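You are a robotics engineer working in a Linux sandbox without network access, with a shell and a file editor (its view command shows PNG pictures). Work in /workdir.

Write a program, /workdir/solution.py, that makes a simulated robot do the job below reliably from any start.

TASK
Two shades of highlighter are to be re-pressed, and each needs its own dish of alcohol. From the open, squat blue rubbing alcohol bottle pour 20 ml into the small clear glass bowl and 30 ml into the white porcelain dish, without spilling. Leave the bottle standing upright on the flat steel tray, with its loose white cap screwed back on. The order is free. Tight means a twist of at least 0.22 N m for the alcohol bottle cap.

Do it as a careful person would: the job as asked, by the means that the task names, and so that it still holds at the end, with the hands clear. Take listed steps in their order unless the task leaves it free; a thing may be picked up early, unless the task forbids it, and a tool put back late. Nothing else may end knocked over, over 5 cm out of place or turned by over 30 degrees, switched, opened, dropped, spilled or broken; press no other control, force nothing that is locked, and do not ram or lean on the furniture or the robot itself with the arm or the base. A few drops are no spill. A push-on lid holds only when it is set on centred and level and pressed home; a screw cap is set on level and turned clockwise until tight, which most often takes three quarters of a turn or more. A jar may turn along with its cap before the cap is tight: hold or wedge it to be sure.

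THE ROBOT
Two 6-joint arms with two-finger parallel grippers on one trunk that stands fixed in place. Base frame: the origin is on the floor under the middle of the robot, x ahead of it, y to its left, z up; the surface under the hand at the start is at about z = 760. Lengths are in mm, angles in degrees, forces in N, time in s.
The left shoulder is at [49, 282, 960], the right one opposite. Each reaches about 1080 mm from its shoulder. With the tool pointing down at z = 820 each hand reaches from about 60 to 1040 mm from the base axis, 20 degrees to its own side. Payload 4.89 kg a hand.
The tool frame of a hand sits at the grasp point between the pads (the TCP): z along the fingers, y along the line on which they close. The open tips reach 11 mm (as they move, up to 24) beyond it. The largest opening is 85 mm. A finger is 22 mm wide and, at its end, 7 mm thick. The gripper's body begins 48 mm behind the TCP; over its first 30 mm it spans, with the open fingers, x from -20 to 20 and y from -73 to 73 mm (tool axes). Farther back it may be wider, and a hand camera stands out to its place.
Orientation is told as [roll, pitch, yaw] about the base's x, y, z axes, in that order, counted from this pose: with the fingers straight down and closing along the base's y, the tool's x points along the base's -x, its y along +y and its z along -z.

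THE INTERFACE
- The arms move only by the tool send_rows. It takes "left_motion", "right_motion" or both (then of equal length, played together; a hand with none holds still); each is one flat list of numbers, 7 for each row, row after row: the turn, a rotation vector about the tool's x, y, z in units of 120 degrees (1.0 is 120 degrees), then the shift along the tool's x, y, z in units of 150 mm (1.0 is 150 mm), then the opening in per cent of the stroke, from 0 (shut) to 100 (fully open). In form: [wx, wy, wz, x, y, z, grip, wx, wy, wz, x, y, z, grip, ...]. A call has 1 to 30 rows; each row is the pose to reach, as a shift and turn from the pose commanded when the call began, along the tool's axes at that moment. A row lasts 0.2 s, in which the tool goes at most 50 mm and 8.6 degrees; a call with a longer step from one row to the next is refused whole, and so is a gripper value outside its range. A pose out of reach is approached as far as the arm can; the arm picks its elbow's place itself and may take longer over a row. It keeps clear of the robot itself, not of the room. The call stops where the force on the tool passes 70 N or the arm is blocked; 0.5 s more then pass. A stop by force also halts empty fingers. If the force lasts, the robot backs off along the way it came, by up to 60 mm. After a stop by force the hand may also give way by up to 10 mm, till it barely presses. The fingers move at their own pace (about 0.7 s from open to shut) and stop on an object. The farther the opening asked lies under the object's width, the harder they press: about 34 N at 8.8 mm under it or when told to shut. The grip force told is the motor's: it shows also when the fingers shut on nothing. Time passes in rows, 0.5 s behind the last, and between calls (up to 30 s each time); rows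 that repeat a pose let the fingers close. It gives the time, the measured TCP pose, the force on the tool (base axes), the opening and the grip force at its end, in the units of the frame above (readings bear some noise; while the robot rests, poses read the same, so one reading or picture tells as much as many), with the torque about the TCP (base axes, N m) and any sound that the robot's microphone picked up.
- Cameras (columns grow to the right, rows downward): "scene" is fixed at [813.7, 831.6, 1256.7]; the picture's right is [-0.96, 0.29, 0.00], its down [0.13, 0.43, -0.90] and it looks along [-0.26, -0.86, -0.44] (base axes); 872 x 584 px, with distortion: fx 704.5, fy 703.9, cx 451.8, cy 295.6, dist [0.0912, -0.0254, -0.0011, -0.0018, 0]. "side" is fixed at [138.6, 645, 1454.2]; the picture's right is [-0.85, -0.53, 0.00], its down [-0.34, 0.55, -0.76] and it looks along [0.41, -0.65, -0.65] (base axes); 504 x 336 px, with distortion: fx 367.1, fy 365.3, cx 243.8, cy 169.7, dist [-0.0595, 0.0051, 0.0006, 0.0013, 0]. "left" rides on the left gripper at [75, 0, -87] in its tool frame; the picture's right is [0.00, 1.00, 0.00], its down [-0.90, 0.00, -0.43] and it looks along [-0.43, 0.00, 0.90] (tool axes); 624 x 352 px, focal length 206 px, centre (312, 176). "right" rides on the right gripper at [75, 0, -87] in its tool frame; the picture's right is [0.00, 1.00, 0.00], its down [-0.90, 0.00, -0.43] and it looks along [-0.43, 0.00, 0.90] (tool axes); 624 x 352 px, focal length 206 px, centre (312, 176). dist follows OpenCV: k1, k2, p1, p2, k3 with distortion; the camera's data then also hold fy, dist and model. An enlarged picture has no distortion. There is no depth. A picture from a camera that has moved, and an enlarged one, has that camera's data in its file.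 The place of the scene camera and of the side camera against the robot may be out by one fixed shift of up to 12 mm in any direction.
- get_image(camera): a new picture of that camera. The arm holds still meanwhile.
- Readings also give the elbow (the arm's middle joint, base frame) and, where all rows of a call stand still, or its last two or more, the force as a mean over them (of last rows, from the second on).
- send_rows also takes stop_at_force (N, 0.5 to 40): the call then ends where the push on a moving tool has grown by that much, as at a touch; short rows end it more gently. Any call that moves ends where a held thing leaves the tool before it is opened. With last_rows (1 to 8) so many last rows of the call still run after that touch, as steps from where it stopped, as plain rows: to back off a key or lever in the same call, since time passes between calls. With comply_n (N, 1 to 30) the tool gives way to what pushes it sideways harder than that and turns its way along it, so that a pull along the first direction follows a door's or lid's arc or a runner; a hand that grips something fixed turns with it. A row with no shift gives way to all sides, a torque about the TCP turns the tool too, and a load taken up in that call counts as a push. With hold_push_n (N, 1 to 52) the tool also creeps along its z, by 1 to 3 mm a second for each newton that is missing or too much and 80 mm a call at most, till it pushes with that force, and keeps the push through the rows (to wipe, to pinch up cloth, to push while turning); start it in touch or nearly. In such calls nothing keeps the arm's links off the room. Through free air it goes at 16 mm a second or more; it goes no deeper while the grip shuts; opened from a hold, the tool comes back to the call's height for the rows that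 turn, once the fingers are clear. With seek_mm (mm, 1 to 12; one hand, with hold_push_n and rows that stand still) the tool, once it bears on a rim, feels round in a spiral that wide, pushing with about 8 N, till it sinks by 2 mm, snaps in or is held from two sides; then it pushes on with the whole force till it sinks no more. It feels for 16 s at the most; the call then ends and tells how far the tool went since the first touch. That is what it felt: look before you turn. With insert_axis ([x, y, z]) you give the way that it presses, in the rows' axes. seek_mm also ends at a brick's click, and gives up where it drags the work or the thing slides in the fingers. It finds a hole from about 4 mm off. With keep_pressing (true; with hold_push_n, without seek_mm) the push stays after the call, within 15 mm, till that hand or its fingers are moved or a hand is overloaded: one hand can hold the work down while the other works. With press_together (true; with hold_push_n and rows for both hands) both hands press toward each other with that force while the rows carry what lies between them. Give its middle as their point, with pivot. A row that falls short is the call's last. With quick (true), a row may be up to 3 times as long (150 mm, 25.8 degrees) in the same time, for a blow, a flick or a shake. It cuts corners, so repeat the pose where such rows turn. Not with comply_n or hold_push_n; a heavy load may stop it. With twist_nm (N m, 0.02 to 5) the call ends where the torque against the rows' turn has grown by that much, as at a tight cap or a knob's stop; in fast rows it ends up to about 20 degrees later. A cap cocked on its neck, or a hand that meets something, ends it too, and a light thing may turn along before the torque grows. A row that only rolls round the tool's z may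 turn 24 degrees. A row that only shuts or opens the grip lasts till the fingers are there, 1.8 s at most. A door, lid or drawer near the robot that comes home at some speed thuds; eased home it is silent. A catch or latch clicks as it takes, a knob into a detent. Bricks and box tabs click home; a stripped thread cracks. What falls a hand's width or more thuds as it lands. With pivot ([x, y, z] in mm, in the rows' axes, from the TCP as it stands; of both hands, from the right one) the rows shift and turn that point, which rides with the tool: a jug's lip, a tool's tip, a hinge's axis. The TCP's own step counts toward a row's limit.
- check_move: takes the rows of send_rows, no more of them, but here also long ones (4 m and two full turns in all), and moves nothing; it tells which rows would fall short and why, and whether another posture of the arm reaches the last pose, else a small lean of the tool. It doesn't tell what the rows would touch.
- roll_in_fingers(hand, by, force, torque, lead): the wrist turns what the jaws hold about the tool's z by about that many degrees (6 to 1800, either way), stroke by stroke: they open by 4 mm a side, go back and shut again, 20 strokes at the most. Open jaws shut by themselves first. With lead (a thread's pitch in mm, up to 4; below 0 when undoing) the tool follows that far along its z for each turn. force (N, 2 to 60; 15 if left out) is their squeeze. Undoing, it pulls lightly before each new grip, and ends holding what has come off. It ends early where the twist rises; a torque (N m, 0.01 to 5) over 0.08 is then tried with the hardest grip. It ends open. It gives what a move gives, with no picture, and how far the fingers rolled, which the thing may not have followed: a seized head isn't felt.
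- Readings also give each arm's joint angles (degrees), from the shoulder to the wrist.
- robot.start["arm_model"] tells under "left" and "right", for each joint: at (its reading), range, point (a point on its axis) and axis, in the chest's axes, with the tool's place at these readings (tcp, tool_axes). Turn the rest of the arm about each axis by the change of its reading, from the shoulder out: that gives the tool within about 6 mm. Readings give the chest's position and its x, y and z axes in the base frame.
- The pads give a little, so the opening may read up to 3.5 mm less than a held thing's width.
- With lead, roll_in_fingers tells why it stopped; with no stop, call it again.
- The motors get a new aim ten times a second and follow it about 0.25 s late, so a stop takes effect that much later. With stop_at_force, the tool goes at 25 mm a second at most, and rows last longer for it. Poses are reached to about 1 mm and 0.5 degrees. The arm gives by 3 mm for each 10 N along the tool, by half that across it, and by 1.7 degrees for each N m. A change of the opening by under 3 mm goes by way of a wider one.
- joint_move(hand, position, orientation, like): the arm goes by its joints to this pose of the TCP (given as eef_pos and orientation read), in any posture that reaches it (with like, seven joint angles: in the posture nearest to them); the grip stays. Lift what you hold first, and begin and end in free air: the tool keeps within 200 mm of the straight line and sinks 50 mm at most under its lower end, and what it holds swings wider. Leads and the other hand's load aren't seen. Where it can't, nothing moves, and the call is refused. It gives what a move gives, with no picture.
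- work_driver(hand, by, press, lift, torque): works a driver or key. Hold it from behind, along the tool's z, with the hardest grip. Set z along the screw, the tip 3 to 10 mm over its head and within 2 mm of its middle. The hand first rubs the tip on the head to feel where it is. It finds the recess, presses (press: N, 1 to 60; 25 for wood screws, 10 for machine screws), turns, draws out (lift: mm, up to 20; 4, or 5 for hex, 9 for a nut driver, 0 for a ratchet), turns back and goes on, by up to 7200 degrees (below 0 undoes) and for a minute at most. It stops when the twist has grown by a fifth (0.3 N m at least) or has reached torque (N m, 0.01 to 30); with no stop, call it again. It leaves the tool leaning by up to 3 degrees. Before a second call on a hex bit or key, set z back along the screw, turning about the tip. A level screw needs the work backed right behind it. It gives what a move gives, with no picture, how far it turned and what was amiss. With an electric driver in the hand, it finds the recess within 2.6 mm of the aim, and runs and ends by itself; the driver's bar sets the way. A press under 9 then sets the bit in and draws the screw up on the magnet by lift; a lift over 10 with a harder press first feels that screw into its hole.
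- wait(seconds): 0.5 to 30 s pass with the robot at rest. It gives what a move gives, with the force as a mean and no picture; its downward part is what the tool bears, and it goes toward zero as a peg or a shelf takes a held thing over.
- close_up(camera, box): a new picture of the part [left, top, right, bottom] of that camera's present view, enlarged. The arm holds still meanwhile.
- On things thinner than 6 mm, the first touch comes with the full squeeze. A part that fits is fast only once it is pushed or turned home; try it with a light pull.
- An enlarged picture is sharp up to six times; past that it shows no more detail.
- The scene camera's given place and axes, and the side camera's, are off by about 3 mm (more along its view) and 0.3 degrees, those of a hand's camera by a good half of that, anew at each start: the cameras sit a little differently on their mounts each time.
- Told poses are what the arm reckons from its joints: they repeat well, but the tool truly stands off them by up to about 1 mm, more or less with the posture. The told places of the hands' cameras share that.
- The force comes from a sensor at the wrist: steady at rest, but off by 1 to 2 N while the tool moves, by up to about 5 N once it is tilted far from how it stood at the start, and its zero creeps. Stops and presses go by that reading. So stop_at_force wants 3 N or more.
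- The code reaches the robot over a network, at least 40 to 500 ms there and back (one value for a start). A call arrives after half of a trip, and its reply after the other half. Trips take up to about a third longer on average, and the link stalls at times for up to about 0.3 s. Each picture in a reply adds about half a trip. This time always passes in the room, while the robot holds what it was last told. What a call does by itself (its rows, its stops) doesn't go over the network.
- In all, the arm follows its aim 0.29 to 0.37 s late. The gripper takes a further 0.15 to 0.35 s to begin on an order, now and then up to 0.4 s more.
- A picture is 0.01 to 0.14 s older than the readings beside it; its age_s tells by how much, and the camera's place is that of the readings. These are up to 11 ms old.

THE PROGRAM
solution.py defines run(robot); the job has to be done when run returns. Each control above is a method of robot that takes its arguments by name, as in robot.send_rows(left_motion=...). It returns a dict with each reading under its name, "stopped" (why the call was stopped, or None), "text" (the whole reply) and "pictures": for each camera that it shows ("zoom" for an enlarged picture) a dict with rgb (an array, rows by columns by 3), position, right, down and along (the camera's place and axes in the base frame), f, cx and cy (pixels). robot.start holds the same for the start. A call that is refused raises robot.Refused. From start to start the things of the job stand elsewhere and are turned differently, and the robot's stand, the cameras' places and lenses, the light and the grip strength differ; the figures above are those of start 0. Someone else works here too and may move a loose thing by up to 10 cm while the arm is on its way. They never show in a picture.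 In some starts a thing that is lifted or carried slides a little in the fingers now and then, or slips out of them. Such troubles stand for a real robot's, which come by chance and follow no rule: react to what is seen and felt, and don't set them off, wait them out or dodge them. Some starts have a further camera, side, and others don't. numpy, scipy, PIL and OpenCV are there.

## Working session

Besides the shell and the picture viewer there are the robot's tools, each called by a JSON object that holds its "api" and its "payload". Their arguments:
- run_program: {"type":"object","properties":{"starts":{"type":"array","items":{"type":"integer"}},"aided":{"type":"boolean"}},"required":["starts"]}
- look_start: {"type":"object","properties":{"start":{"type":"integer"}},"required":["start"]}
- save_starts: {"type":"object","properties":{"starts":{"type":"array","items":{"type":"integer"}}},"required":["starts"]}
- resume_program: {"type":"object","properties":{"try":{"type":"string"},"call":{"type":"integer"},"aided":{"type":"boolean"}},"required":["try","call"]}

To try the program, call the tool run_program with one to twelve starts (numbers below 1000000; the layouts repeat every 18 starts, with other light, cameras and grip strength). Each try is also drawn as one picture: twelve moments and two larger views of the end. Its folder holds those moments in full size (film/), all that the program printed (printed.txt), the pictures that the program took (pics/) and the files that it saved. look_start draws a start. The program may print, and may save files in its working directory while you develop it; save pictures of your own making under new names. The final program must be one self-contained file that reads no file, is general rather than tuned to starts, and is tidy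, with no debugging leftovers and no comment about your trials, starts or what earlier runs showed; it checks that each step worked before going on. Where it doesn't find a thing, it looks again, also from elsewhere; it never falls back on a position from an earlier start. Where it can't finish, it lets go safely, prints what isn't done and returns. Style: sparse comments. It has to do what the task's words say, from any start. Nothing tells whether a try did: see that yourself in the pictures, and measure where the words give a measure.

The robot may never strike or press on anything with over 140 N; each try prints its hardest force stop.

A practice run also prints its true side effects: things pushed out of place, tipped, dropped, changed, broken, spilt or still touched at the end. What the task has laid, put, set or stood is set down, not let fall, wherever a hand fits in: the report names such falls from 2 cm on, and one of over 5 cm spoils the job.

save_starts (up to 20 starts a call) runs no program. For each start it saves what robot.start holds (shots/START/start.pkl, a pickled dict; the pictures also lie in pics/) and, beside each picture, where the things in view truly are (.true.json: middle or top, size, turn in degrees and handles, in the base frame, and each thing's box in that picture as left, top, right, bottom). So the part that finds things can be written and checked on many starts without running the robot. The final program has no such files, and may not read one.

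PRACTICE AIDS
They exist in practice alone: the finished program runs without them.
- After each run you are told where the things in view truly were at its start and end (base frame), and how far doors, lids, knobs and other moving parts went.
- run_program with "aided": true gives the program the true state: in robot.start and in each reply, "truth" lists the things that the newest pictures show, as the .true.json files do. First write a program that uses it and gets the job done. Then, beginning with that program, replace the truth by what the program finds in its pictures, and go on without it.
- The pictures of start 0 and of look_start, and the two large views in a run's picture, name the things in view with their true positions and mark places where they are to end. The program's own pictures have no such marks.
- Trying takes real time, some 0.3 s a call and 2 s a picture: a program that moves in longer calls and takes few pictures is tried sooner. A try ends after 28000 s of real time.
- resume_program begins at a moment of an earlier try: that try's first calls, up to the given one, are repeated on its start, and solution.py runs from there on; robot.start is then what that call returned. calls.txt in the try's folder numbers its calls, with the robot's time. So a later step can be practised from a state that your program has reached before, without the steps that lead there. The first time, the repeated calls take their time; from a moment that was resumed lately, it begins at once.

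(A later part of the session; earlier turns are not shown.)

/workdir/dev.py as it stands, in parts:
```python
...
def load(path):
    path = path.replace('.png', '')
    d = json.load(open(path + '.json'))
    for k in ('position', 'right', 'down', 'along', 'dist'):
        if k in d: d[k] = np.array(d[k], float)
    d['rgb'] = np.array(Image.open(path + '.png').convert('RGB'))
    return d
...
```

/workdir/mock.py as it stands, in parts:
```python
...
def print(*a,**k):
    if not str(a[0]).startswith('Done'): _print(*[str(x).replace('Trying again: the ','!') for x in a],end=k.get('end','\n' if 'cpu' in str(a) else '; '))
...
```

{"api": "run_program", "payload": {"starts": [63,64,65,66,67,68,69,70,71,77]}}

```text
start 63: the program ran to its end; ended at 339 s after 171 calls; force stops 0; side effects: none; picture: runs/024_start63/film.png
truly, at the start (base frame, mm): rubbing alcohol bottle middle [508.0, -282.0, 811.0], turned -73.0 degrees; small glass bowl middle [795.0, 49.0, 781.0], turned -90.0 degrees; porcelain mixing dish middle [440.0, -473.0, 775.0], turned -25.0 degrees; drying tray top [352.0, 8.0, 761.0], turned -102.0 degrees; peach highlighter pan middle [642.0, 4.0, 771.0], turned -87.0 degrees; copper highlighter pan middle [673.0, 6.0, 771.0], turned -87.0 degrees; sticky note middle [666.0, -66.0, 773.0], its own corners [[628.0, -31.0, 774.0], [631.0, -104.0, 772.0], [704.0, -101.0, 772.0], [701.0, -27.0, 774.0]], 100% lying open; highlighter palette middle [688.0, 7.0, 770.0], turned -87.0 degrees; bronze highlighter pan middle [703.0, 8.0, 771.0], turned -87.0 degrees; palette lid middle [691.0, -58.0, 770.0], turned to 180.0 degrees (shut 0.0, open 180.0); ribbed hand towel middle [698.0, 50.0, 763.0], its own corners [[555.0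, 223.0, 763.0], [565.0, -126.0, 763.0], [824.0, -138.0, 763.0], [820.0, 233.0, 763.0]], 100% lying open; lipstick cap middle [685.0, 135.0, 775.0], turned 86.0 degrees; sticky note middle [718.0, -63.0, 773.0], its own corners [[679.0, -28.0, 774.0], [683.0, -102.0, 772.0], [757.0, -97.0, 772.0], [752.0, -24.0, 775.0]], 100% lying open; champagne highlighter pan middle [733.0, 9.0, 771.0], turned -87.0 degrees; lipstick middle [719.0, 132.0, 775.0], turned 86.0 degrees; silicone applicator brush middle [692.0, 169.0, 769.0], turned 0.0 degrees
truly, at the end (base frame, mm): rubbing alcohol bottle middle [352.0, 7.0, 813.0], turned -68.0 degrees; small glass bowl middle [795.0, 49.0, 781.0], turned -90.0 degrees; porcelain mixing dish middle [440.0, -473.0, 775.0], turned -25.0 degrees; drying tray top [352.0, 8.0, 761.0], turned -102.0 degrees; sponge middle [590.0, -650.0, 776.0]; digital scale tare button middle [579.0, 660.0, 779.0], slid to -0.0 (shut 0.0, open 2.0)
truly, parts that move: palette lid turns from 0 (shut) to 180 (open) degrees: 180 at the start, 180 to 180 on the way, 180 at the end; dial turns from 0 (shut) to 355 (open) degrees: 0 at the start, 0 to 0 on the way, 0 at the end; compact lid turns from 0 (shut) to 110 (open) degrees: -0 at the start, -0 to -0 on the way, -0 at the end; compact lid turns from 0 (shut) to 110 (open) degrees: -0 at the start, -0 to -0 on the way, -0 at the end; compact lid turns from 0 (shut) to 110 (open) degrees: -0 at the start, -0 to -0 on the way, -0 at the end; digital scale tare button slides from 0 (shut) to 2 (open) mm: -0 at the start, -0 to -0 on the way, -0 at the end; compact lid turns from 0 (shut) to 110 (open) degrees: 110 at the start, 110 to 110 on the way, 110 at the end
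Trying again: the left arm was stopped: stopped in row 7 (left hand): the held thing left the tool; the commanded pose is now the measured one
Trying again: the bottle is not where it was
Done: the dish holds about 29.1 ml
Done: the bowl holds about 20.3 ml
Done: the cap is tight at 0.38 N m
Done: the bottle stands on the tray

start 64: the program ran to its end; ended at 301 s after 142 calls; force stops 0; side effects: none; picture: runs/024_start64/film.png
truly, at the start (base frame, mm): rubbing alcohol bottle middle [570.0, -76.0, 811.0], turned -79.0 degrees; small glass bowl middle [895.0, 49.0, 781.0], turned -90.0 degrees; porcelain mixing dish middle [719.0, -437.0, 775.0], turned 72.0 degrees; drying tray top [549.0, 376.0, 761.0], turned 34.0 degrees; pan tamper middle [800.0, -395.0, 789.0], turned -75.0 degrees; paper towel middle [773.0, -255.0, 761.0], its own corners [[752.0, -177.0, 764.0], [697.0, -283.0, 760.0], [795.0, -333.0, 760.0], [849.0, -227.0, 761.0]], 100% lying open; alcohol bottle cap middle [510.0, -170.0, 768.0], turned -90.0 degrees; sticky note middle [766.0, -66.0, 773.0], its own corners [[728.0, -31.0, 774.0], [731.0, -104.0, 772.0], [804.0, -101.0, 772.0], [801.0, -27.0, 774.0]], 100% lying open; drying tray middle [549.0, 376.0, 764.0], turned 34.0 degrees; powder compact middle [900.0, -420.0, 764.0], turned -82.0 degrees; compact lid middle [930.0, -325.0, 771.0], turned to -0.0 degrees (shut 0.0, open 110.0); compact lid middle [938.0, -415.0, 792.0], turned to 110.0 degrees (shut 0.0, open 110.0); powder compact middle [930.0, -325.0, 764.0], turned -96.0 degrees; palette lid middle [791.0, -58.0, 770.0], turned to 180.0 degrees (shut 0.0, open 180.0); sticky note middle [818.0, -63.0, 773.0], its own corners [[779.0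, -29.0, 774.0], [783.0, -102.0, 772.0], [857.0, -97.0, 772.0], [852.0, -24.0, 775.0]], 100% lying open; lipstick cap middle [785.0, 135.0, 775.0], turned 86.0 degrees
truly, at the end (base frame, mm): rubbing alcohol bottle middle [548.0, 377.0, 813.0], turned -55.0 degrees; small glass bowl middle [895.0, 49.0, 781.0], turned -90.0 degrees; porcelain mixing dish middle [719.0, -437.0, 775.0], turned 72.0 degrees; drying tray top [549.0, 376.0, 761.0], turned 34.0 degrees
truly, parts that move: compact lid turns from 0 (shut) to 110 (open) degrees: -0 at the start, -0 to -0 on the way, -0 at the end; compact lid turns from 0 (shut) to 110 (open) degrees: 110 at the start, 110 to 110 on the way, 110 at the end; palette lid turns from 0 (shut) to 180 (open) degrees: 180 at the start, 180 to 180 on the way, 180 at the end; compact lid turns from 0 (shut) to 110 (open) degrees: -0 at the start, -0 to -0 on the way, -0 at the end; compact lid turns from 0 (shut) to 110 (open) degrees: -0 at the start, -0 to -0 on the way, -0 at the end; dial turns from 0 (shut) to 355 (open) degrees: 0 at the start, 0 to 0 on the way, 0 at the end; desk fan speed dial turns from 0 (shut) to 120 (open) degrees: 0 at the start, 0 to 0 on the way, 0 at the end; digital scale tare button slides from 0 (shut) to 2 (open) mm: -0 at the start, -0 to -0 on the way, -0 at the end
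Done: the dish holds about 30.8 ml
Done: the bowl holds about 20.0 ml
Done: the cap is tight at 0.40 N m
Done: the bottle stands on the tray

start 65: the program ran to its end; ended at 311 s after 138 calls; force stops 0; side effects: none; picture: runs/024_start65/film.png
truly, at the start (base frame, mm): rubbing alcohol bottle middle [548.0, 75.0, 811.0], turned 15.0 degrees; small glass bowl middle [945.0, 199.0, 781.0], turned -90.0 degrees; porcelain mixing dish middle [651.0, -53.0, 775.0], turned -78.0 degrees; drying tray top [606.0, 242.0, 761.0], turned -87.0 degrees; drying tray middle [606.0, 242.0, 764.0], turned -87.0 degrees; alcohol bottle cap middle [560.0, -20.0, 768.0], turned -90.0 degrees; lipstick cap middle [835.0, 285.0, 775.0], turned 86.0 degrees; silicone applicator brush middle [842.0, 319.0, 769.0], turned 0.0 degrees; peach highlighter pan middle [792.0, 154.0, 771.0], turned -87.0 degrees; makeup spatula middle [836.0, 335.0, 767.0], turned -1.0 degrees; copper highlighter pan middle [823.0, 156.0, 771.0], turned -87.0 degrees; lipstick middle [869.0, 282.0, 775.0], turned 86.0 degrees; ribbed hand towel middle [848.0, 200.0, 763.0], its own corners [[705.0, 373.0, 763.0], [715.0, 24.0, 763.0], [974.0, 12.0, 763.0], [970.0, 383.0, 763.0]], 100% lying open; highlighter palette middle [838.0, 157.0, 770.0], turned -87.0 degrees; bronze highlighter pan middle [853.0, 158.0, 771.0], turned -87.0 degrees; sticky note middle [816.0, 84.0, 773.0], its own corners [[778.0, 119.0, 774.0], [781.0, 46.0, 772.0], [854.0, 49.0, 772.0], [851.0, 123.0, 774.0]], 100% lying open
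truly, at the end (base frame, mm): rubbing alcohol bottle middle [609.0, 244.0, 813.0], turned 50.0 degrees; small glass bowl middle [945.0, 199.0, 781.0], turned -90.0 degrees; porcelain mixing dish middle [651.0, -53.0, 775.0], turned -78.0 degrees; drying tray top [606.0, 242.0, 761.0], turned -87.0 degrees
truly, parts that move: palette lid turns from 0 (shut) to 180 (open) degrees: 180 at the start, 180 to 180 on the way, 180 at the end; compact lid turns from 0 (shut) to 110 (open) degrees: -0 at the start, -0 to -0 on the way, -0 at the end; compact lid turns from 0 (shut) to 110 (open) degrees: 110 at the start, 110 to 110 on the way, 110 at the end; compact lid turns from 0 (shut) to 110 (open) degrees: -0 at the start, -0 to -0 on the way, -0 at the end; compact lid turns from 0 (shut) to 110 (open) degrees: -0 at the start, -0 to -0 on the way, -0 at the end; digital scale tare button slides from 0 (shut) to 2 (open) mm: -0 at the start, -0 to -0 on the way, -0 at the end; dial turns from 0 (shut) to 355 (open) degrees: 0 at the start, 0 to 0 on the way, 0 at the end
Done: the dish holds about 31.3 ml
Done: the bowl holds about 20.0 ml
Done: the cap is tight at 0.42 N m
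Done: the bottle stands on the tray

start 66: the program ran to its end; ended at 291 s after 139 calls; force stops 0; side effects: none; picture: runs/024_start66/film.png
truly, at the start (base frame, mm): rubbing alcohol bottle middle [570.0, 95.0, 811.0], turned -30.0 degrees; small glass bowl middle [895.0, 99.0, 781.0], turned -90.0 degrees; porcelain mixing dish middle [598.0, -409.0, 775.0], turned 180.0 degrees; drying tray top [452.0, 294.0, 761.0], turned 102.0 degrees; makeup spatula middle [786.0, 235.0, 767.0], turned -1.0 degrees; silicone applicator brush middle [792.0, 219.0, 769.0], turned 0.0 degrees; lipstick cap middle [785.0, 185.0, 775.0], turned 86.0 degrees; lipstick middle [819.0, 182.0, 775.0], turned 86.0 degrees; drying tray middle [452.0, 294.0, 764.0], turned 102.0 degrees; alcohol bottle cap middle [510.0, -120.0, 768.0], turned -90.0 degrees; face cloth middle [810.0, 435.0, 773.0], its own corners [[673.0, 575.0, 768.0], [677.0, 311.0, 767.0], [943.0, 313.0, 775.0], [940.0, 559.0, 775.0]], 100% lying open; peach highlighter pan middle [742.0, 54.0, 771.0], turned -87.0 degrees; ribbed hand towel middle [798.0, 100.0, 763.0], its own corners [[655.0, 273.0, 763.0], [665.0, -76.0, 763.0], [924.0, -88.0, 763.0], [920.0, 283.0, 763.0]], 100% lying open; face cloth middle [817.0, 424.0, 763.0], its own corners [[676.0, 554.0, 763.0], [690.0, 292.0, 763.0], [961.0, 308.0, 763.0], [948.0, 554.0, 763.0]], 100% lying open; face cloth middle [830.0, 422.0, 768.0], its own corners [[691.0, 553.0, 768.0], [709.0, 292.0, 769.0], [975.0, 306.0, 768.0], [959.0, 552.0, 768.0]], 100% lying open; pigment pot lid middle [878.0, 160.0, 781.0], turned -90.0 degrees
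truly, at the end (base frame, mm): rubbing alcohol bottle middle [453.0, 296.0, 813.0], turned -8.0 degrees; small glass bowl middle [895.0, 99.0, 781.0], turned -90.0 degrees; porcelain mixing dish middle [598.0, -409.0, 775.0], turned 180.0 degrees; drying tray top [452.0, 294.0, 761.0], turned 102.0 degrees
truly, parts that move: palette lid turns from 0 (shut) to 180 (open) degrees: 180 at the start, 180 to 180 on the way, 180 at the end; compact lid turns from 0 (shut) to 110 (open) degrees: -0 at the start, -0 to -0 on the way, -0 at the end; compact lid turns from 0 (shut) to 110 (open) degrees: -0 at the start, -0 to -0 on the way, -0 at the end; compact lid turns from 0 (shut) to 110 (open) degrees: 110 at the start, 110 to 110 on the way, 110 at the end; dial turns from 0 (shut) to 355 (open) degrees: 0 at the start, 0 to 0 on the way, 0 at the end; desk fan vanes turns from 0 (shut) to 180 (open) degrees: 0 at the start, 0 to 0 on the way, 0 at the end; digital scale tare button slides from 0 (shut) to 2 (open) mm: -0 at the start, -0 to -0 on the way, -0 at the end
Done: the dish holds about 29.3 ml
Done: the bowl holds about 21.0 ml
Done: the cap is tight at 0.42 N m
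Done: the bottle stands on the tray

start 67: the program ran to its end; ended at 329 s after 141 calls; force stops 0; side effects: none; picture: runs/024_start67/film.png
truly, at the start (base frame, mm): rubbing alcohol bottle middle [455.0, -306.0, 811.0], turned -102.0 degrees; small glass bowl middle [845.0, -1.0, 781.0], turned -90.0 degrees; porcelain mixing dish middle [586.0, -421.0, 775.0], turned 0.0 degrees; drying tray top [399.0, 151.0, 761.0], turned -33.0 degrees; drying tray middle [399.0, 151.0, 764.0], turned -33.0 degrees; alcohol bottle cap middle [460.0, -220.0, 768.0], turned -90.0 degrees; peach highlighter pan middle [692.0, -46.0, 771.0], turned -87.0 degrees; copper highlighter pan middle [723.0, -44.0, 771.0], turned -87.0 degrees; lipstick cap middle [735.0, 85.0, 775.0], turned 86.0 degrees; sticky note middle [716.0, -116.0, 773.0], its own corners [[678.0, -81.0, 774.0], [681.0, -154.0, 772.0], [754.0, -151.0, 772.0], [751.0, -77.0, 774.0]], 100% lying open
truly, at the end (base frame, mm): rubbing alcohol bottle middle [402.0, 154.0, 813.0], turned -24.0 degrees; small glass bowl middle [845.0, -1.0, 781.0], turned -90.0 degrees; porcelain mixing dish middle [586.0, -421.0, 775.0], turned 0.0 degrees; drying tray top [399.0, 151.0, 761.0], turned -33.0 degrees; sponge middle [640.0, -700.0, 776.0]
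truly, parts that move: palette lid turns from 0 (shut) to 180 (open) degrees: 180 at the start, 180 to 180 on the way, 180 at the end; compact lid turns from 0 (shut) to 110 (open) degrees: -0 at the start, -0 to -0 on the way, -0 at the end; compact lid turns from 0 (shut) to 110 (open) degrees: 110 at the start, 110 to 110 on the way, 110 at the end; compact lid turns from 0 (shut) to 110 (open) degrees: -0 at the start, -0 to -0 on the way, -0 at the end; dial turns from 0 (shut) to 355 (open) degrees: 0 at the start, 0 to 0 on the way, 0 at the end; compact lid turns from 0 (shut) to 110 (open) degrees: -0 at the start, -0 to -0 on the way, -0 at the end; digital scale tare button slides from 0 (shut) to 2 (open) mm: -0 at the start, -0 to -0 on the way, -0 at the end
Done: the dish holds about 30.6 ml
Done: the bowl holds about 19.3 ml
Done: the cap is tight at 0.39 N m
Done: the bottle stands on the tray

start 68: the program ran to its end; ended at 321 s after 139 calls; force stops 0; side effects: none; picture: runs/024_start68/film.png
truly, at the start (base frame, mm): rubbing alcohol bottle middle [667.0, -140.0, 811.0], turned -158.0 degrees; small glass bowl middle [995.0, -1.0, 781.0], turned -90.0 degrees; porcelain mixing dish middle [636.0, -302.0, 775.0], turned -13.0 degrees; drying tray top [629.0, 58.0, 761.0], turned 142.0 degrees; drying tray middle [629.0, 58.0, 764.0], turned 142.0 degrees; alcohol bottle cap middle [610.0, -220.0, 768.0], turned -90.0 degrees; peach highlighter pan middle [842.0, -46.0, 771.0], turned -87.0 degrees
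truly, at the end (base frame, mm): rubbing alcohol bottle middle [633.0, 60.0, 813.0], turned -143.0 degrees; small glass bowl middle [995.0, -1.0, 781.0], turned -90.0 degrees; porcelain mixing dish middle [636.0, -302.0, 775.0], turned -13.0 degrees; drying tray top [629.0, 58.0, 761.0], turned 142.0 degrees
truly, parts that move: palette lid turns from 0 (shut) to 180 (open) degrees: 180 at the start, 180 to 180 on the way, 180 at the end; compact lid turns from 0 (shut) to 110 (open) degrees: -0 at the start, -0 to -0 on the way, -0 at the end; compact lid turns from 0 (shut) to 110 (open) degrees: -0 at the start, -0 to -0 on the way, -0 at the end; compact lid turns from 0 (shut) to 110 (open) degrees: 110 at the start, 110 to 110 on the way, 110 at the end; digital scale tare button slides from 0 (shut) to 2 (open) mm: -0 at the start, -0 to -0 on the way, -0 at the end
Done: the dish holds about 30.0 ml
Done: the bowl holds about 20.3 ml
Done: the cap is tight at 0.41 N m
Done: the bottle stands on the tray

start 69: the program ran to its end; ended at 317 s after 143 calls; force stops 0; side effects: none; picture: runs/024_start69/film.png
truly, at the start (base frame, mm): rubbing alcohol bottle middle [653.0, -63.0, 811.0], turned 5.0 degrees; small glass bowl middle [945.0, 99.0, 781.0], turned -90.0 degrees; porcelain mixing dish middle [520.0, -391.0, 775.0], turned -150.0 degrees; drying tray top [594.0, 419.0, 761.0], turned 93.0 degrees; drying tray middle [594.0, 419.0, 764.0], turned 93.0 degrees; alcohol bottle cap middle [560.0, -120.0, 768.0], turned -90.0 degrees; pan tamper middle [850.0, -345.0, 789.0], turned -75.0 degrees; paper towel middle [823.0, -205.0, 761.0], its own corners [[802.0, -127.0, 764.0], [747.0, -233.0, 760.0], [845.0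, -283.0, 760.0], [899.0, -177.0, 761.0]], 100% lying open; lipstick cap middle [835.0, 185.0, 775.0], turned 86.0 degrees; silicone applicator brush middle [842.0, 219.0, 769.0], turned 0.0 degrees; makeup spatula middle [836.0, 235.0, 767.0], turned -1.0 degrees; sponge middle [740.0, -600.0, 776.0]; peach highlighter pan middle [792.0, 54.0, 771.0], turned -87.0 degrees
truly, at the end (base frame, mm): rubbing alcohol bottle middle [598.0, 422.0, 813.0], turned 64.0 degrees; small glass bowl middle [945.0, 99.0, 781.0], turned -90.0 degrees; porcelain mixing dish middle [520.0, -391.0, 775.0], turned -150.0 degrees; drying tray top [594.0, 419.0, 761.0], turned 93.0 degrees
truly, parts that move: palette lid turns from 0 (shut) to 180 (open) degrees: 180 at the start, 180 to 180 on the way, 180 at the end; compact lid turns from 0 (shut) to 110 (open) degrees: -0 at the start, -0 to -0 on the way, -0 at the end; compact lid turns from 0 (shut) to 110 (open) degrees: 110 at the start, 110 to 110 on the way, 110 at the end; compact lid turns from 0 (shut) to 110 (open) degrees: -0 at the start, -0 to -0 on the way, -0 at the end; dial turns from 0 (shut) to 355 (open) degrees: 0 at the start, 0 to 0 on the way, 0 at the end; digital scale tare button slides from 0 (shut) to 2 (open) mm: -0 at the start, -0 to -0 on the way, -0 at the end; compact lid turns from 0 (shut) to 110 (open) degrees: -0 at the start, -0 to -0 on the way, -0 at the end
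Done: the dish holds about 29.6 ml
Done: the bowl holds about 20.5 ml
Done: the cap is tight at 0.41 N m
Done: the bottle stands on the tray

start 70: the program ran to its end; ended at 315 s after 139 calls; force stops 0; side effects: none; picture: runs/024_start70/film.png
truly, at the start (base frame, mm): rubbing alcohol bottle middle [606.0, 11.0, 811.0], turned 83.0 degrees; small glass bowl middle [945.0, 149.0, 781.0], turned -90.0 degrees; porcelain mixing dish middle [647.0, -357.0, 775.0], turned -93.0 degrees; drying tray top [606.0, 435.0, 761.0], turned 65.0 degrees; alcohol bottle cap middle [560.0, -70.0, 768.0], turned -90.0 degrees; pan tamper middle [850.0, -295.0, 789.0], turned -75.0 degrees; drying tray middle [606.0, 435.0, 764.0], turned 65.0 degrees; paper towel middle [823.0, -155.0, 761.0], its own corners [[802.0, -77.0, 764.0], [747.0, -183.0, 760.0], [845.0, -233.0, 760.0], [899.0, -127.0, 761.0]], 100% lying open; lipstick cap middle [835.0, 235.0, 775.0], turned 86.0 degrees; silicone applicator brush middle [842.0, 269.0, 769.0], turned 0.0 degrees; makeup spatula middle [836.0, 285.0, 767.0], turned -1.0 degrees; lipstick middle [869.0, 232.0, 775.0], turned 86.0 degrees; peach highlighter pan middle [792.0, 104.0, 771.0], turned -87.0 degrees
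truly, at the end (base frame, mm): rubbing alcohol bottle middle [605.0, 436.0, 813.0], turned 130.0 degrees; small glass bowl middle [945.0, 149.0, 781.0], turned -90.0 degrees; porcelain mixing dish middle [647.0, -357.0, 775.0], turned -93.0 degrees; drying tray top [606.0, 435.0, 761.0], turned 65.0 degrees
truly, parts that move: palette lid turns from 0 (shut) to 180 (open) degrees: 180 at the start, 180 to 180 on the way, 180 at the end; compact lid turns from 0 (shut) to 110 (open) degrees: -0 at the start, -0 to -0 on the way, -0 at the end; compact lid turns from 0 (shut) to 110 (open) degrees: -0 at the start, -0 to -0 on the way, -0 at the end; compact lid turns from 0 (shut) to 110 (open) degrees: 110 at the start, 110 to 110 on the way, 110 at the end; dial turns from 0 (shut) to 355 (open) degrees: 0 at the start, 0 to 0 on the way, 0 at the end; digital scale tare button slides from 0 (shut) to 2 (open) mm: -0 at the start, -0 to -0 on the way, -0 at the end; desk fan vanes turns from 0 (shut) to 180 (open) degrees: 0 at the start, 0 to 0 on the way, 0 at the end; desk fan speed dial turns from 0 (shut) to 120 (open) degrees: 0 at the start, 0 to 0 on the way, 0 at the end
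Done: the dish holds about 31.3 ml
Done: the bowl holds about 19.7 ml
Done: the cap is tight at 0.39 N m
Done: the bottle stands on the tray

start 71: the program ran to its end; ended at 310 s after 140 calls; force stops 0; side effects: none; picture: runs/024_start71/film.png
truly, at the start (base frame, mm): rubbing alcohol bottle middle [360.0, -12.0, 811.0], turned 177.0 degrees; small glass bowl middle [795.0, 99.0, 781.0], turned -90.0 degrees; porcelain mixing dish middle [523.0, -459.0, 775.0], turned -164.0 degrees; drying tray top [490.0, 387.0, 761.0], turned -91.0 degrees; pan tamper middle [700.0, -345.0, 789.0], turned -75.0 degrees; paper towel middle [673.0, -205.0, 761.0], its own corners [[652.0, -127.0, 764.0], [597.0, -233.0, 760.0], [695.0, -283.0, 760.0], [749.0, -177.0, 761.0]], 100% lying open; compact lid middle [838.0, -365.0, 792.0], turned to 110.0 degrees (shut 0.0, open 110.0); powder compact middle [800.0, -370.0, 764.0], turned -82.0 degrees; lipstick cap middle [685.0, 185.0, 775.0], turned 86.0 degrees; compact lid middle [830.0, -275.0, 771.0], turned to -0.0 degrees (shut 0.0, open 110.0); peach highlighter pan middle [642.0, 54.0, 771.0], turned -87.0 degrees; powder compact middle [830.0, -275.0, 764.0], turned -96.0 degrees; silicone applicator brush middle [692.0, 219.0, 769.0], turned 0.0 degrees; makeup spatula middle [686.0, 235.0, 767.0], turned -1.0 degrees; copper highlighter pan middle [673.0, 56.0, 771.0], turned -87.0 degrees; lipstick middle [719.0, 182.0, 775.0], turned 86.0 degrees
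truly, at the end (base frame, mm): rubbing alcohol bottle middle [487.0, 389.0, 813.0], turned -168.0 degrees; small glass bowl middle [795.0, 99.0, 781.0], turned -90.0 degrees; porcelain mixing dish middle [523.0, -459.0, 775.0], turned -164.0 degrees; drying tray top [490.0, 387.0, 761.0], turned -91.0 degrees; sponge middle [590.0, -600.0, 776.0]
truly, parts that move: compact lid turns from 0 (shut) to 110 (open) degrees: 110 at the start, 110 to 110 on the way, 110 at the end; compact lid turns from 0 (shut) to 110 (open) degrees: -0 at the start, -0 to -0 on the way, -0 at the end; dial turns from 0 (shut) to 355 (open) degrees: 0 at the start, 0 to 0 on the way, 0 at the end; desk fan vanes turns from 0 (shut) to 180 (open) degrees: 0 at the start, 0 to 0 on the way, 0 at the end; compact lid turns from 0 (shut) to 110 (open) degrees: -0 at the start, -0 to -0 on the way, -0 at the end; compact lid turns from 0 (shut) to 110 (open) degrees: -0 at the start, -0 to -0 on the way, -0 at the end; palette lid turns from 0 (shut) to 180 (open) degrees: 180 at the start, 180 to 180 on the way, 180 at the end; digital scale tare button slides from 0 (shut) to 2 (open) mm: -0 at the start, -0 to -0 on the way, -0 at the end
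Done: the dish holds about 28.6 ml
Done: the bowl holds about 20.3 ml
Done: the cap is tight at 0.41 N m
Done: the bottle stands on the tray

start 77: the program ran to its end; ended at 314 s after 141 calls; force stops 0; side effects: none; picture: runs/024_start77/film.png
truly, at the start (base frame, mm): rubbing alcohol bottle middle [348.0, -1.0, 811.0], turned -157.0 degrees; small glass bowl middle [795.0, 50.0, 781.0], turned -90.0 degrees; porcelain mixing dish middle [343.0, -251.0, 775.0], turned -111.0 degrees; drying tray top [417.0, 263.0, 761.0], turned -89.0 degrees; lipstick cap middle [685.0, 135.0, 775.0], turned 86.0 degrees; silicone applicator brush middle [692.0, 169.0, 769.0], turned 0.0 degrees; makeup spatula middle [685.0, 185.0, 767.0], turned -1.0 degrees; drying tray middle [417.0, 263.0, 764.0], turned -89.0 degrees; lipstick middle [719.0, 133.0, 775.0], turned 86.0 degrees; peach highlighter pan middle [642.0, 5.0, 771.0], turned -87.0 degrees; ribbed hand towel middle [698.0, 50.0, 763.0], its own corners [[555.0, 223.0, 763.0], [565.0, -126.0, 763.0], [824.0, -138.0, 763.0], [820.0, 234.0, 763.0]], 100% lying open; copper highlighter pan middle [673.0, 6.0, 771.0], turned -87.0 degrees; paper towel middle [673.0, -255.0, 761.0], its own corners [[652.0, -177.0, 764.0], [597.0, -283.0, 760.0], [695.0, -333.0, 760.0], [749.0, -226.0, 761.0]], 100% lying open; alcohol bottle cap middle [410.0, -170.0, 768.0], turned -90.0 degrees; pan tamper middle [700.0, -395.0, 789.0], turned -75.0 degrees; highlighter palette middle [688.0, 7.0, 770.0], turned -87.0 degrees
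truly, at the end (base frame, mm): rubbing alcohol bottle middle [416.0, 264.0, 813.0], turned -102.0 degrees; small glass bowl middle [795.0, 50.0, 781.0], turned -90.0 degrees; porcelain mixing dish middle [343.0, -251.0, 775.0], turned -111.0 degrees; drying tray top [417.0, 263.0, 761.0], turned -89.0 degrees; sponge middle [590.0, -650.0, 776.0]; digital scale tare button middle [579.0, 660.0, 779.0], slid to -0.0 (shut 0.0, open 2.0)
truly, parts that move: palette lid turns from 0 (shut) to 180 (open) degrees: 180 at the start, 180 to 180 on the way, 180 at the end; compact lid turns from 0 (shut) to 110 (open) degrees: -0 at the start, -0 to 110 on the way, 110 at the end; compact lid turns from 0 (shut) to 110 (open) degrees: -0 at the start, -0 to -0 on the way, -0 at the end; compact lid turns from 0 (shut) to 110 (open) degrees: -0 at the start, -0 to -0 on the way, -0 at the end; digital scale tare button slides from 0 (shut) to 2 (open) mm: -0 at the start, -0 to -0 on the way, -0 at the end; dial turns from 0 (shut) to 355 (open) degrees: 0 at the start, 0 to 0 on the way, 0 at the end; desk fan vanes turns from 0 (shut) to 180 (open) degrees: 0 at the start, 0 to 0 on the way, 0 at the end; desk fan speed dial turns from 0 (shut) to 120 (open) degrees: 0 at the start, 0 to 0 on the way, 0 at the end
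Done: the dish holds about 29.4 ml
Done: the bowl holds about 20.9 ml
Done: the cap is tight at 0.42 N m
Done: the bottle stands on the tray
```

```bash
cd /workdir; sed -n 18,48p runs/024_start63/calls.txt | cut -c1-200; ls runs/024_start63 runs/024_start63/film runs/024_start77/film; cat tmp/ends.py
```

```text
18 46.6 s send_rows
19 47.5 s send_rows
20 51.4 s send_rows
21 55.4 s joint_move
22 62.1 s send_rows
23 65.8 s send_rows
24 65.9 s get_image
25 66.1 s close_up
26 68.6 s send_rows
27 68.7 s close_up
28 72.5 s send_rows
29 72.6 s close_up
30 74.2 s send_rows
31 76.5 s send_rows
32 78.3 s send_rows
33 78.5 s close_up
34 81.2 s send_rows
35 83.9 s send_rows
36 84.8 s send_rows
37 85.8 s send_rows
38 87.8 s send_rows
39 89.3 s send_rows
40 90.5 s send_rows
41 91.5 s send_rows
42 94.6 s send_rows
43 94.7 s get_image
44 94.9 s close_up
45 97.1 s send_rows
46 98.0 s send_rows
47 99.0 s send_rows
48 100.2 s send_rows
runs/024_start63:
calls.txt
film
film.png
pics
printed.txt
solution.py

runs/024_start63/film:
00_0s.png
01_37s.png
02_55s.png
03_74s.png
04_95s.png
05_113s.png
06_142s.png
07_174s.png
08_211s.png
09_250s.png
10_294s.png
11_339s.png

runs/024_start77/film:
00_0s.png
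01_36s.png
02_55s.png
03_74s.png
04_95s.png
05_121s.png
06_135s.png
07_160s.png
08_192s.png
09_231s.png
10_272s.png
11_314s.png
import sys,glob,cv2,numpy as np
ims=[]
for d in sorted(glob.glob(f'runs/{sys.argv[1]}_start*')):
    f=sorted(glob.glob(d+'/film/*.png'))[-1]; a=cv2.imread(f); a=cv2.resize(a,(520,int(520*a.shape[0]/a.shape[1])),interpolation=cv2.INTER_AREA)[:348]
    a=np.pad(a,((0,348-a.shape[0]),(0,0),(0,0))); cv2.putText(a,d[9:],(4,16),0,.55,(0,255,255),1); ims.append(a)
while len(ims)%4: ims.append(ims[0]*0)
cv2.imwrite('tmp/a.png',np.vstack([np.hstack(ims[i:i+4]) for i in range(0,len(ims),4)]))
```

View /workdir/runs/024_start77/film.png

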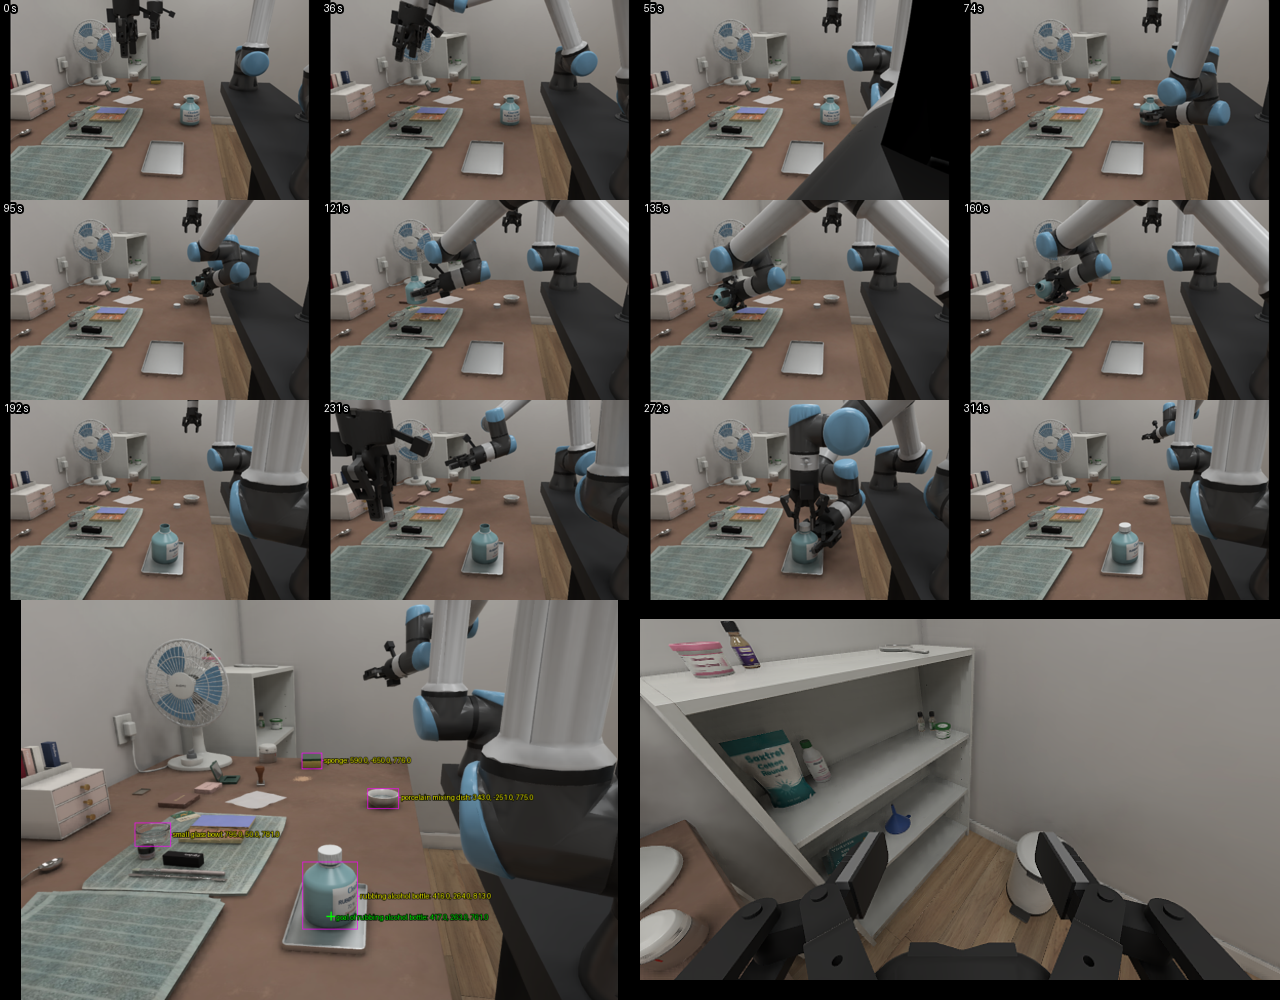

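```bash
cd /workdir && ls runs/024_start63/pics | head -60 | tr '\n' ' '; python3 - <<'EOF'
import cv2,numpy as np
a=cv2.imread('runs/024_start77/film/00_0s.png'); b=cv2.imread('runs/024_start77/film/11_314s.png'); print(a.shape)
h,w=a.shape[:2]
c=[cv2.resize(i[int(.33*h):int(.62*h),int(.12*w):int(.47*w)],(640,360),interpolation=cv2.INTER_CUBIC) for i in (a,b)]
f=[cv2.resize(cv2.imread(f'runs/024_start63/film/{n}.png'),(640,428)) for n in ('03_74s','04_95s')]
cv2.imwrite('tmp/a.png',np.vstack([np.hstack(c),np.hstack(f)]))
EOF
```

```text
000_left.json 000_left.png 000_right.json 000_right.png 000_scene.json 000_scene.png 000_side.json 000_side.png 002_left.json 002_left.png 004_right.json 004_right.png 007_left.json 007_left.png 009_right.json 009_right.png 011_left.json 011_left.png 014_right.json 014_right.png 017_zoom.json 017_zoom.png 031_left.json 031_left.png 032_zoom.json 032_zoom.png 035_zoom.json 035_zoom.png 037_zoom.json 037_zoom.png 042_zoom.json 042_zoom.png 055_left.json 055_left.png 056_zoom.json 056_zoom.png 067_left.json 067_left.png 068_zoom.json 068_zoom.png 070_zoom.json 070_zoom.png 073_zoom.json 073_zoom.png 077_zoom.json 077_zoom.png 081_zoom.json 081_zoom.png 082_zoom.json 082_zoom.png 084_zoom.json 084_zoom.png 085_zoom.json 085_zoom.png 088_zoom.json 088_zoom.png 089_zoom.json 089_zoom.png 092_zoom.json 092_zoom.png (400, 640, 3)
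```

View /workdir/tmp/a.png

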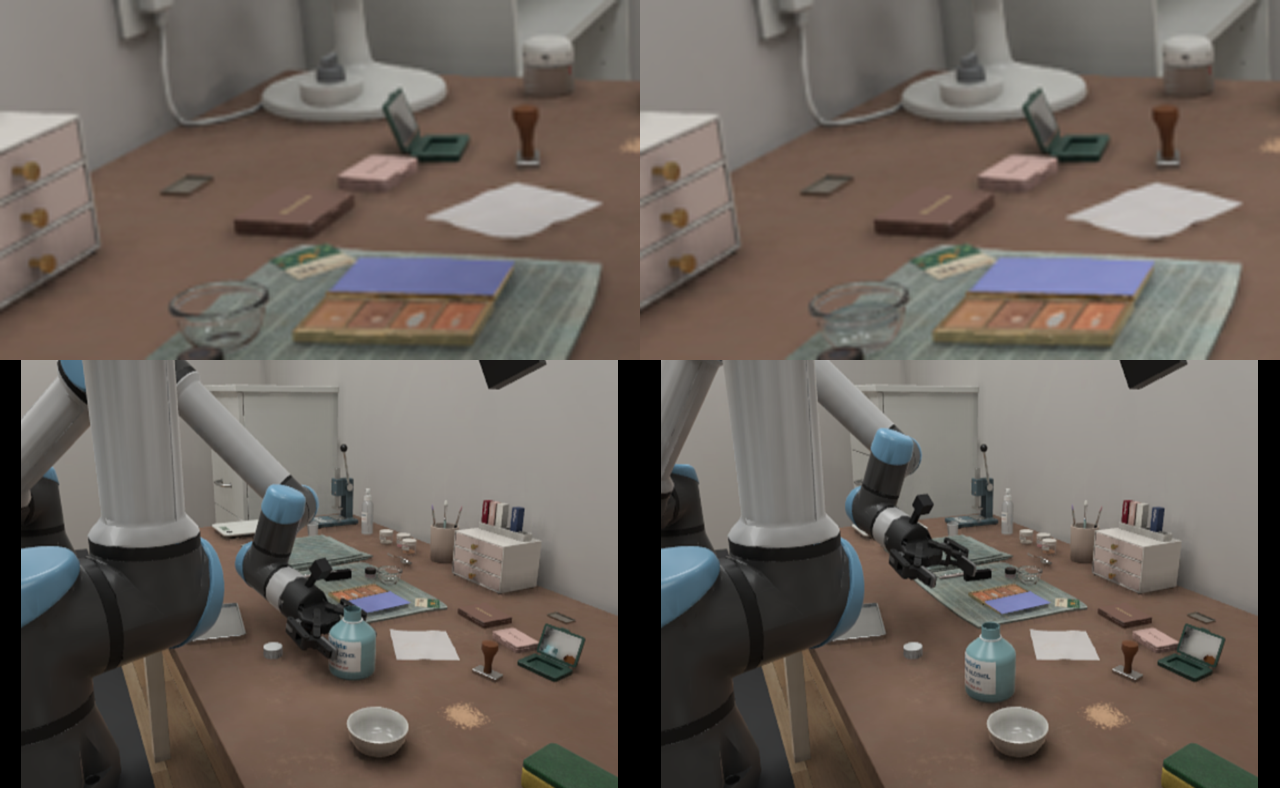

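```bash
cd /workdir && python3 tmp/ends.py 024; ls runs/024_start64/pics | grep png | tr '\n' ' '
```

```text
000_left.png 000_right.png 000_scene.png 000_side.png 002_left.png 004_right.png 007_left.png 009_right.png 011_left.png 014_right.png 017_zoom.png 030_right.png 031_zoom.png 033_zoom.png 036_zoom.png 041_zoom.png 045_zoom.png 046_zoom.png 048_zoom.png 049_zoom.png 052_zoom.png 053_zoom.png 056_zoom.png 057_zoom.png 060_zoom.png 063_zoom.png 068_zoom.png 069_zoom.png 071_zoom.png 072_zoom.png 075_zoom.png 076_zoom.png 079_zoom.png 080_zoom.png 083_zoom.png 084_zoom.png 086_zoom.png 090_zoom.png 093_zoom.png 096_zoom.png 101_zoom.png 102_right.png 111_zoom.png 113_zoom.png 125_right.png 126_zoom.png 128_zoom.png 131_zoom.png 134_zoom.png 138_zoom.png 141_zoom.png 158_zoom.png 166_right.png 
```

View /workdir/tmp/a.png

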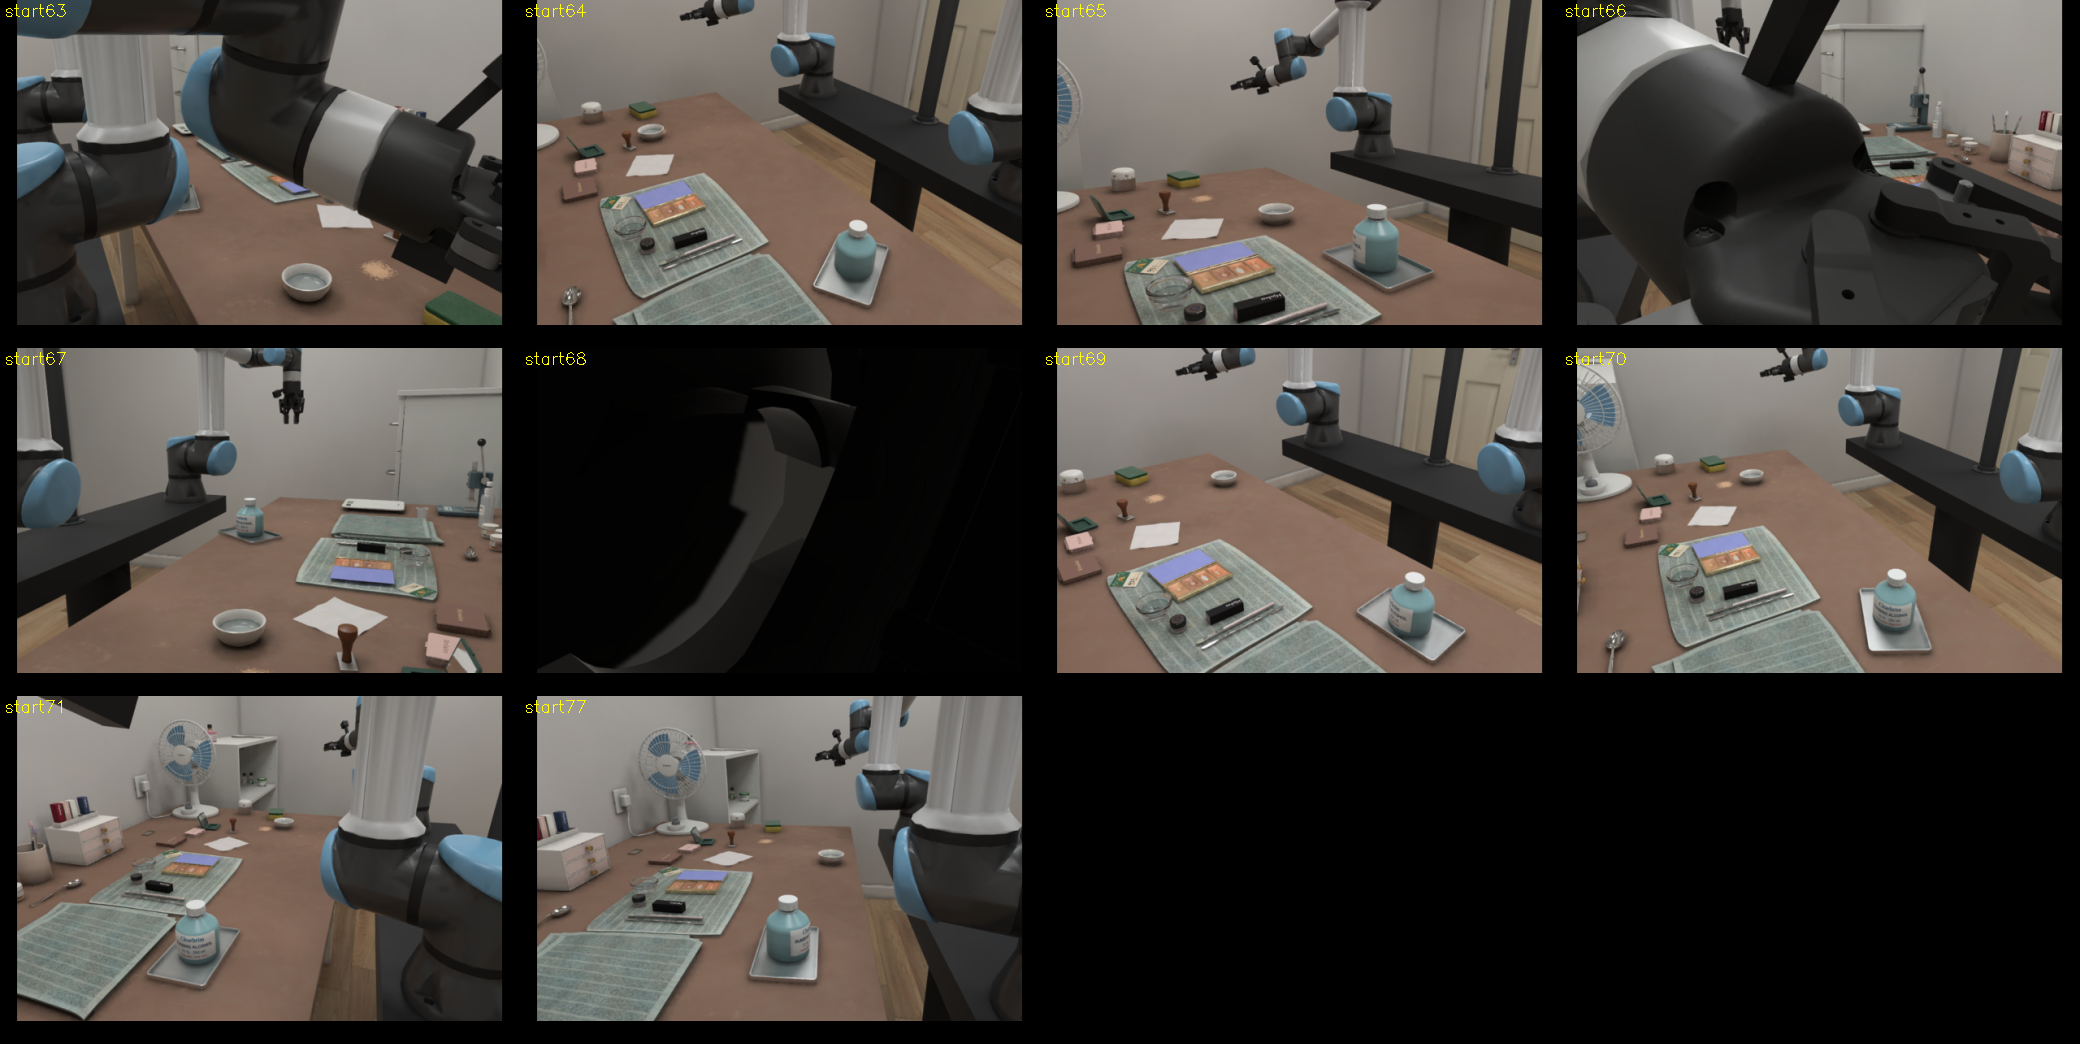

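```bash
cd /workdir && python3 - <<'EOF'
import cv2,numpy as np,glob,json
ims=[]
for s in (63,66,68):
    fs=sorted(glob.glob(f'runs/024_start{s}/pics/*.png'))
    ims.append(np.hstack([cv2.resize(cv2.imread(f),(624,352)) for f in fs[-2:]]))
cv2.imwrite('tmp/a.png',np.vstack(ims))
for d in sorted(glob.glob('runs/024_start*')+glob.glob('runs/018_start*')):
    out=[]
    for c in ('scene','side'):
        f=f'{d}/pics/000_{c}.json'
        try: j=json.load(open(f))
        except FileNotFoundError: continue
        p=np.array(j['position']); b=np.array([60,420*np.sign(p[1]),960]); v=p-b
        out.append(f"{c} {p.round()} out {np.hypot(*v[:2]):.0f} pan {np.degrees(np.arctan2(v[1],v[0])):.0f}")
    print(d[9:],*out,sep=' | ')
EOF
```

```text
start20 | scene [   5.  646. 1322.] out 232 pan 104 | side [ 264. 1138. 1567.] out 746 pan 74
start54 | scene [1031.  766. 1106.] out 1030 pan 20 | side [1037.  313. 1618.] out 983 pan -6
start55 | scene [ 947. 1174. 1443.] out 1165 pan 40 | side [1149.  407. 1637.] out 1089 pan -1
start56 | scene [ 848. -754. 1272.] out 856 pan -23 | side [1099.  683. 1491.] out 1072 pan 14
start57 | scene [ 281.  717. 1240.] out 370 pan 53 | side [1134. -344. 1505.] out 1077 pan 4
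start58 | scene [ 135. -776. 1161.] out 364 pan -78 | side [1050. -380. 1576.] out 991 pan 2
start59 | scene [1005.  644. 1080.] out 971 pan 13 | side [ 214.  677. 1409.] out 299 pan 59
start60 | scene [  79. -628. 1117.] out 209 pan -85 | side [ 878. -307. 1604.] out 826 pan 8
start61 | scene [ 227.  930. 1197.] out 536 pan 72 | side [1019.  460. 1636.] out 959 pan 2
start62 | scene [ 952.  591. 1180.] out 908 pan 11 | side [ 446. -929. 1376.] out 638 pan -53
start63 | scene [ 106. -996. 1180.] out 578 pan -85 | side [ 927. -647. 1597.] out 896 pan -15
start64 | scene [ 969.  795. 1338.] out 983 pan 22 | side [ 792. 1250. 2105.] out 1106 pan 49
start65 | scene [1070.  772. 1094.] out 1069 pan 19 | side [1030.  841. 1759.] out 1058 pan 23
start66 | scene [ 312. -909. 1132.] out 550 pan -63 | side [1068.  569. 1451.] out 1019 pan 8
start67 | scene [ 802. -994. 1095.] out 938 pan -38 | side [1058.  220. 1647.] out 1018 pan -11
start68 | scene [ 297. -804. 1090.] out 451 pan -58 | side [1050. -807. 1815.] out 1063 pan -21
start69 | scene [1129.  773. 1313.] out 1126 pan 18 | side [ 953. -593. 1616.] out 910 pan -11
start70 | scene [ 971.  893. 1295.] out 1026 pan 27 | side [1151. -315. 1667.] out 1096 pan 5
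start71 | scene [ 211.  880. 1181.] out 484 pan 72 | side [ 958.  651. 1442.] out 928 pan 14
start77 | scene [ 345.  826. 1139.] out 496 pan 55 | side [ 913. -436. 1487.] out 853 pan -1
```

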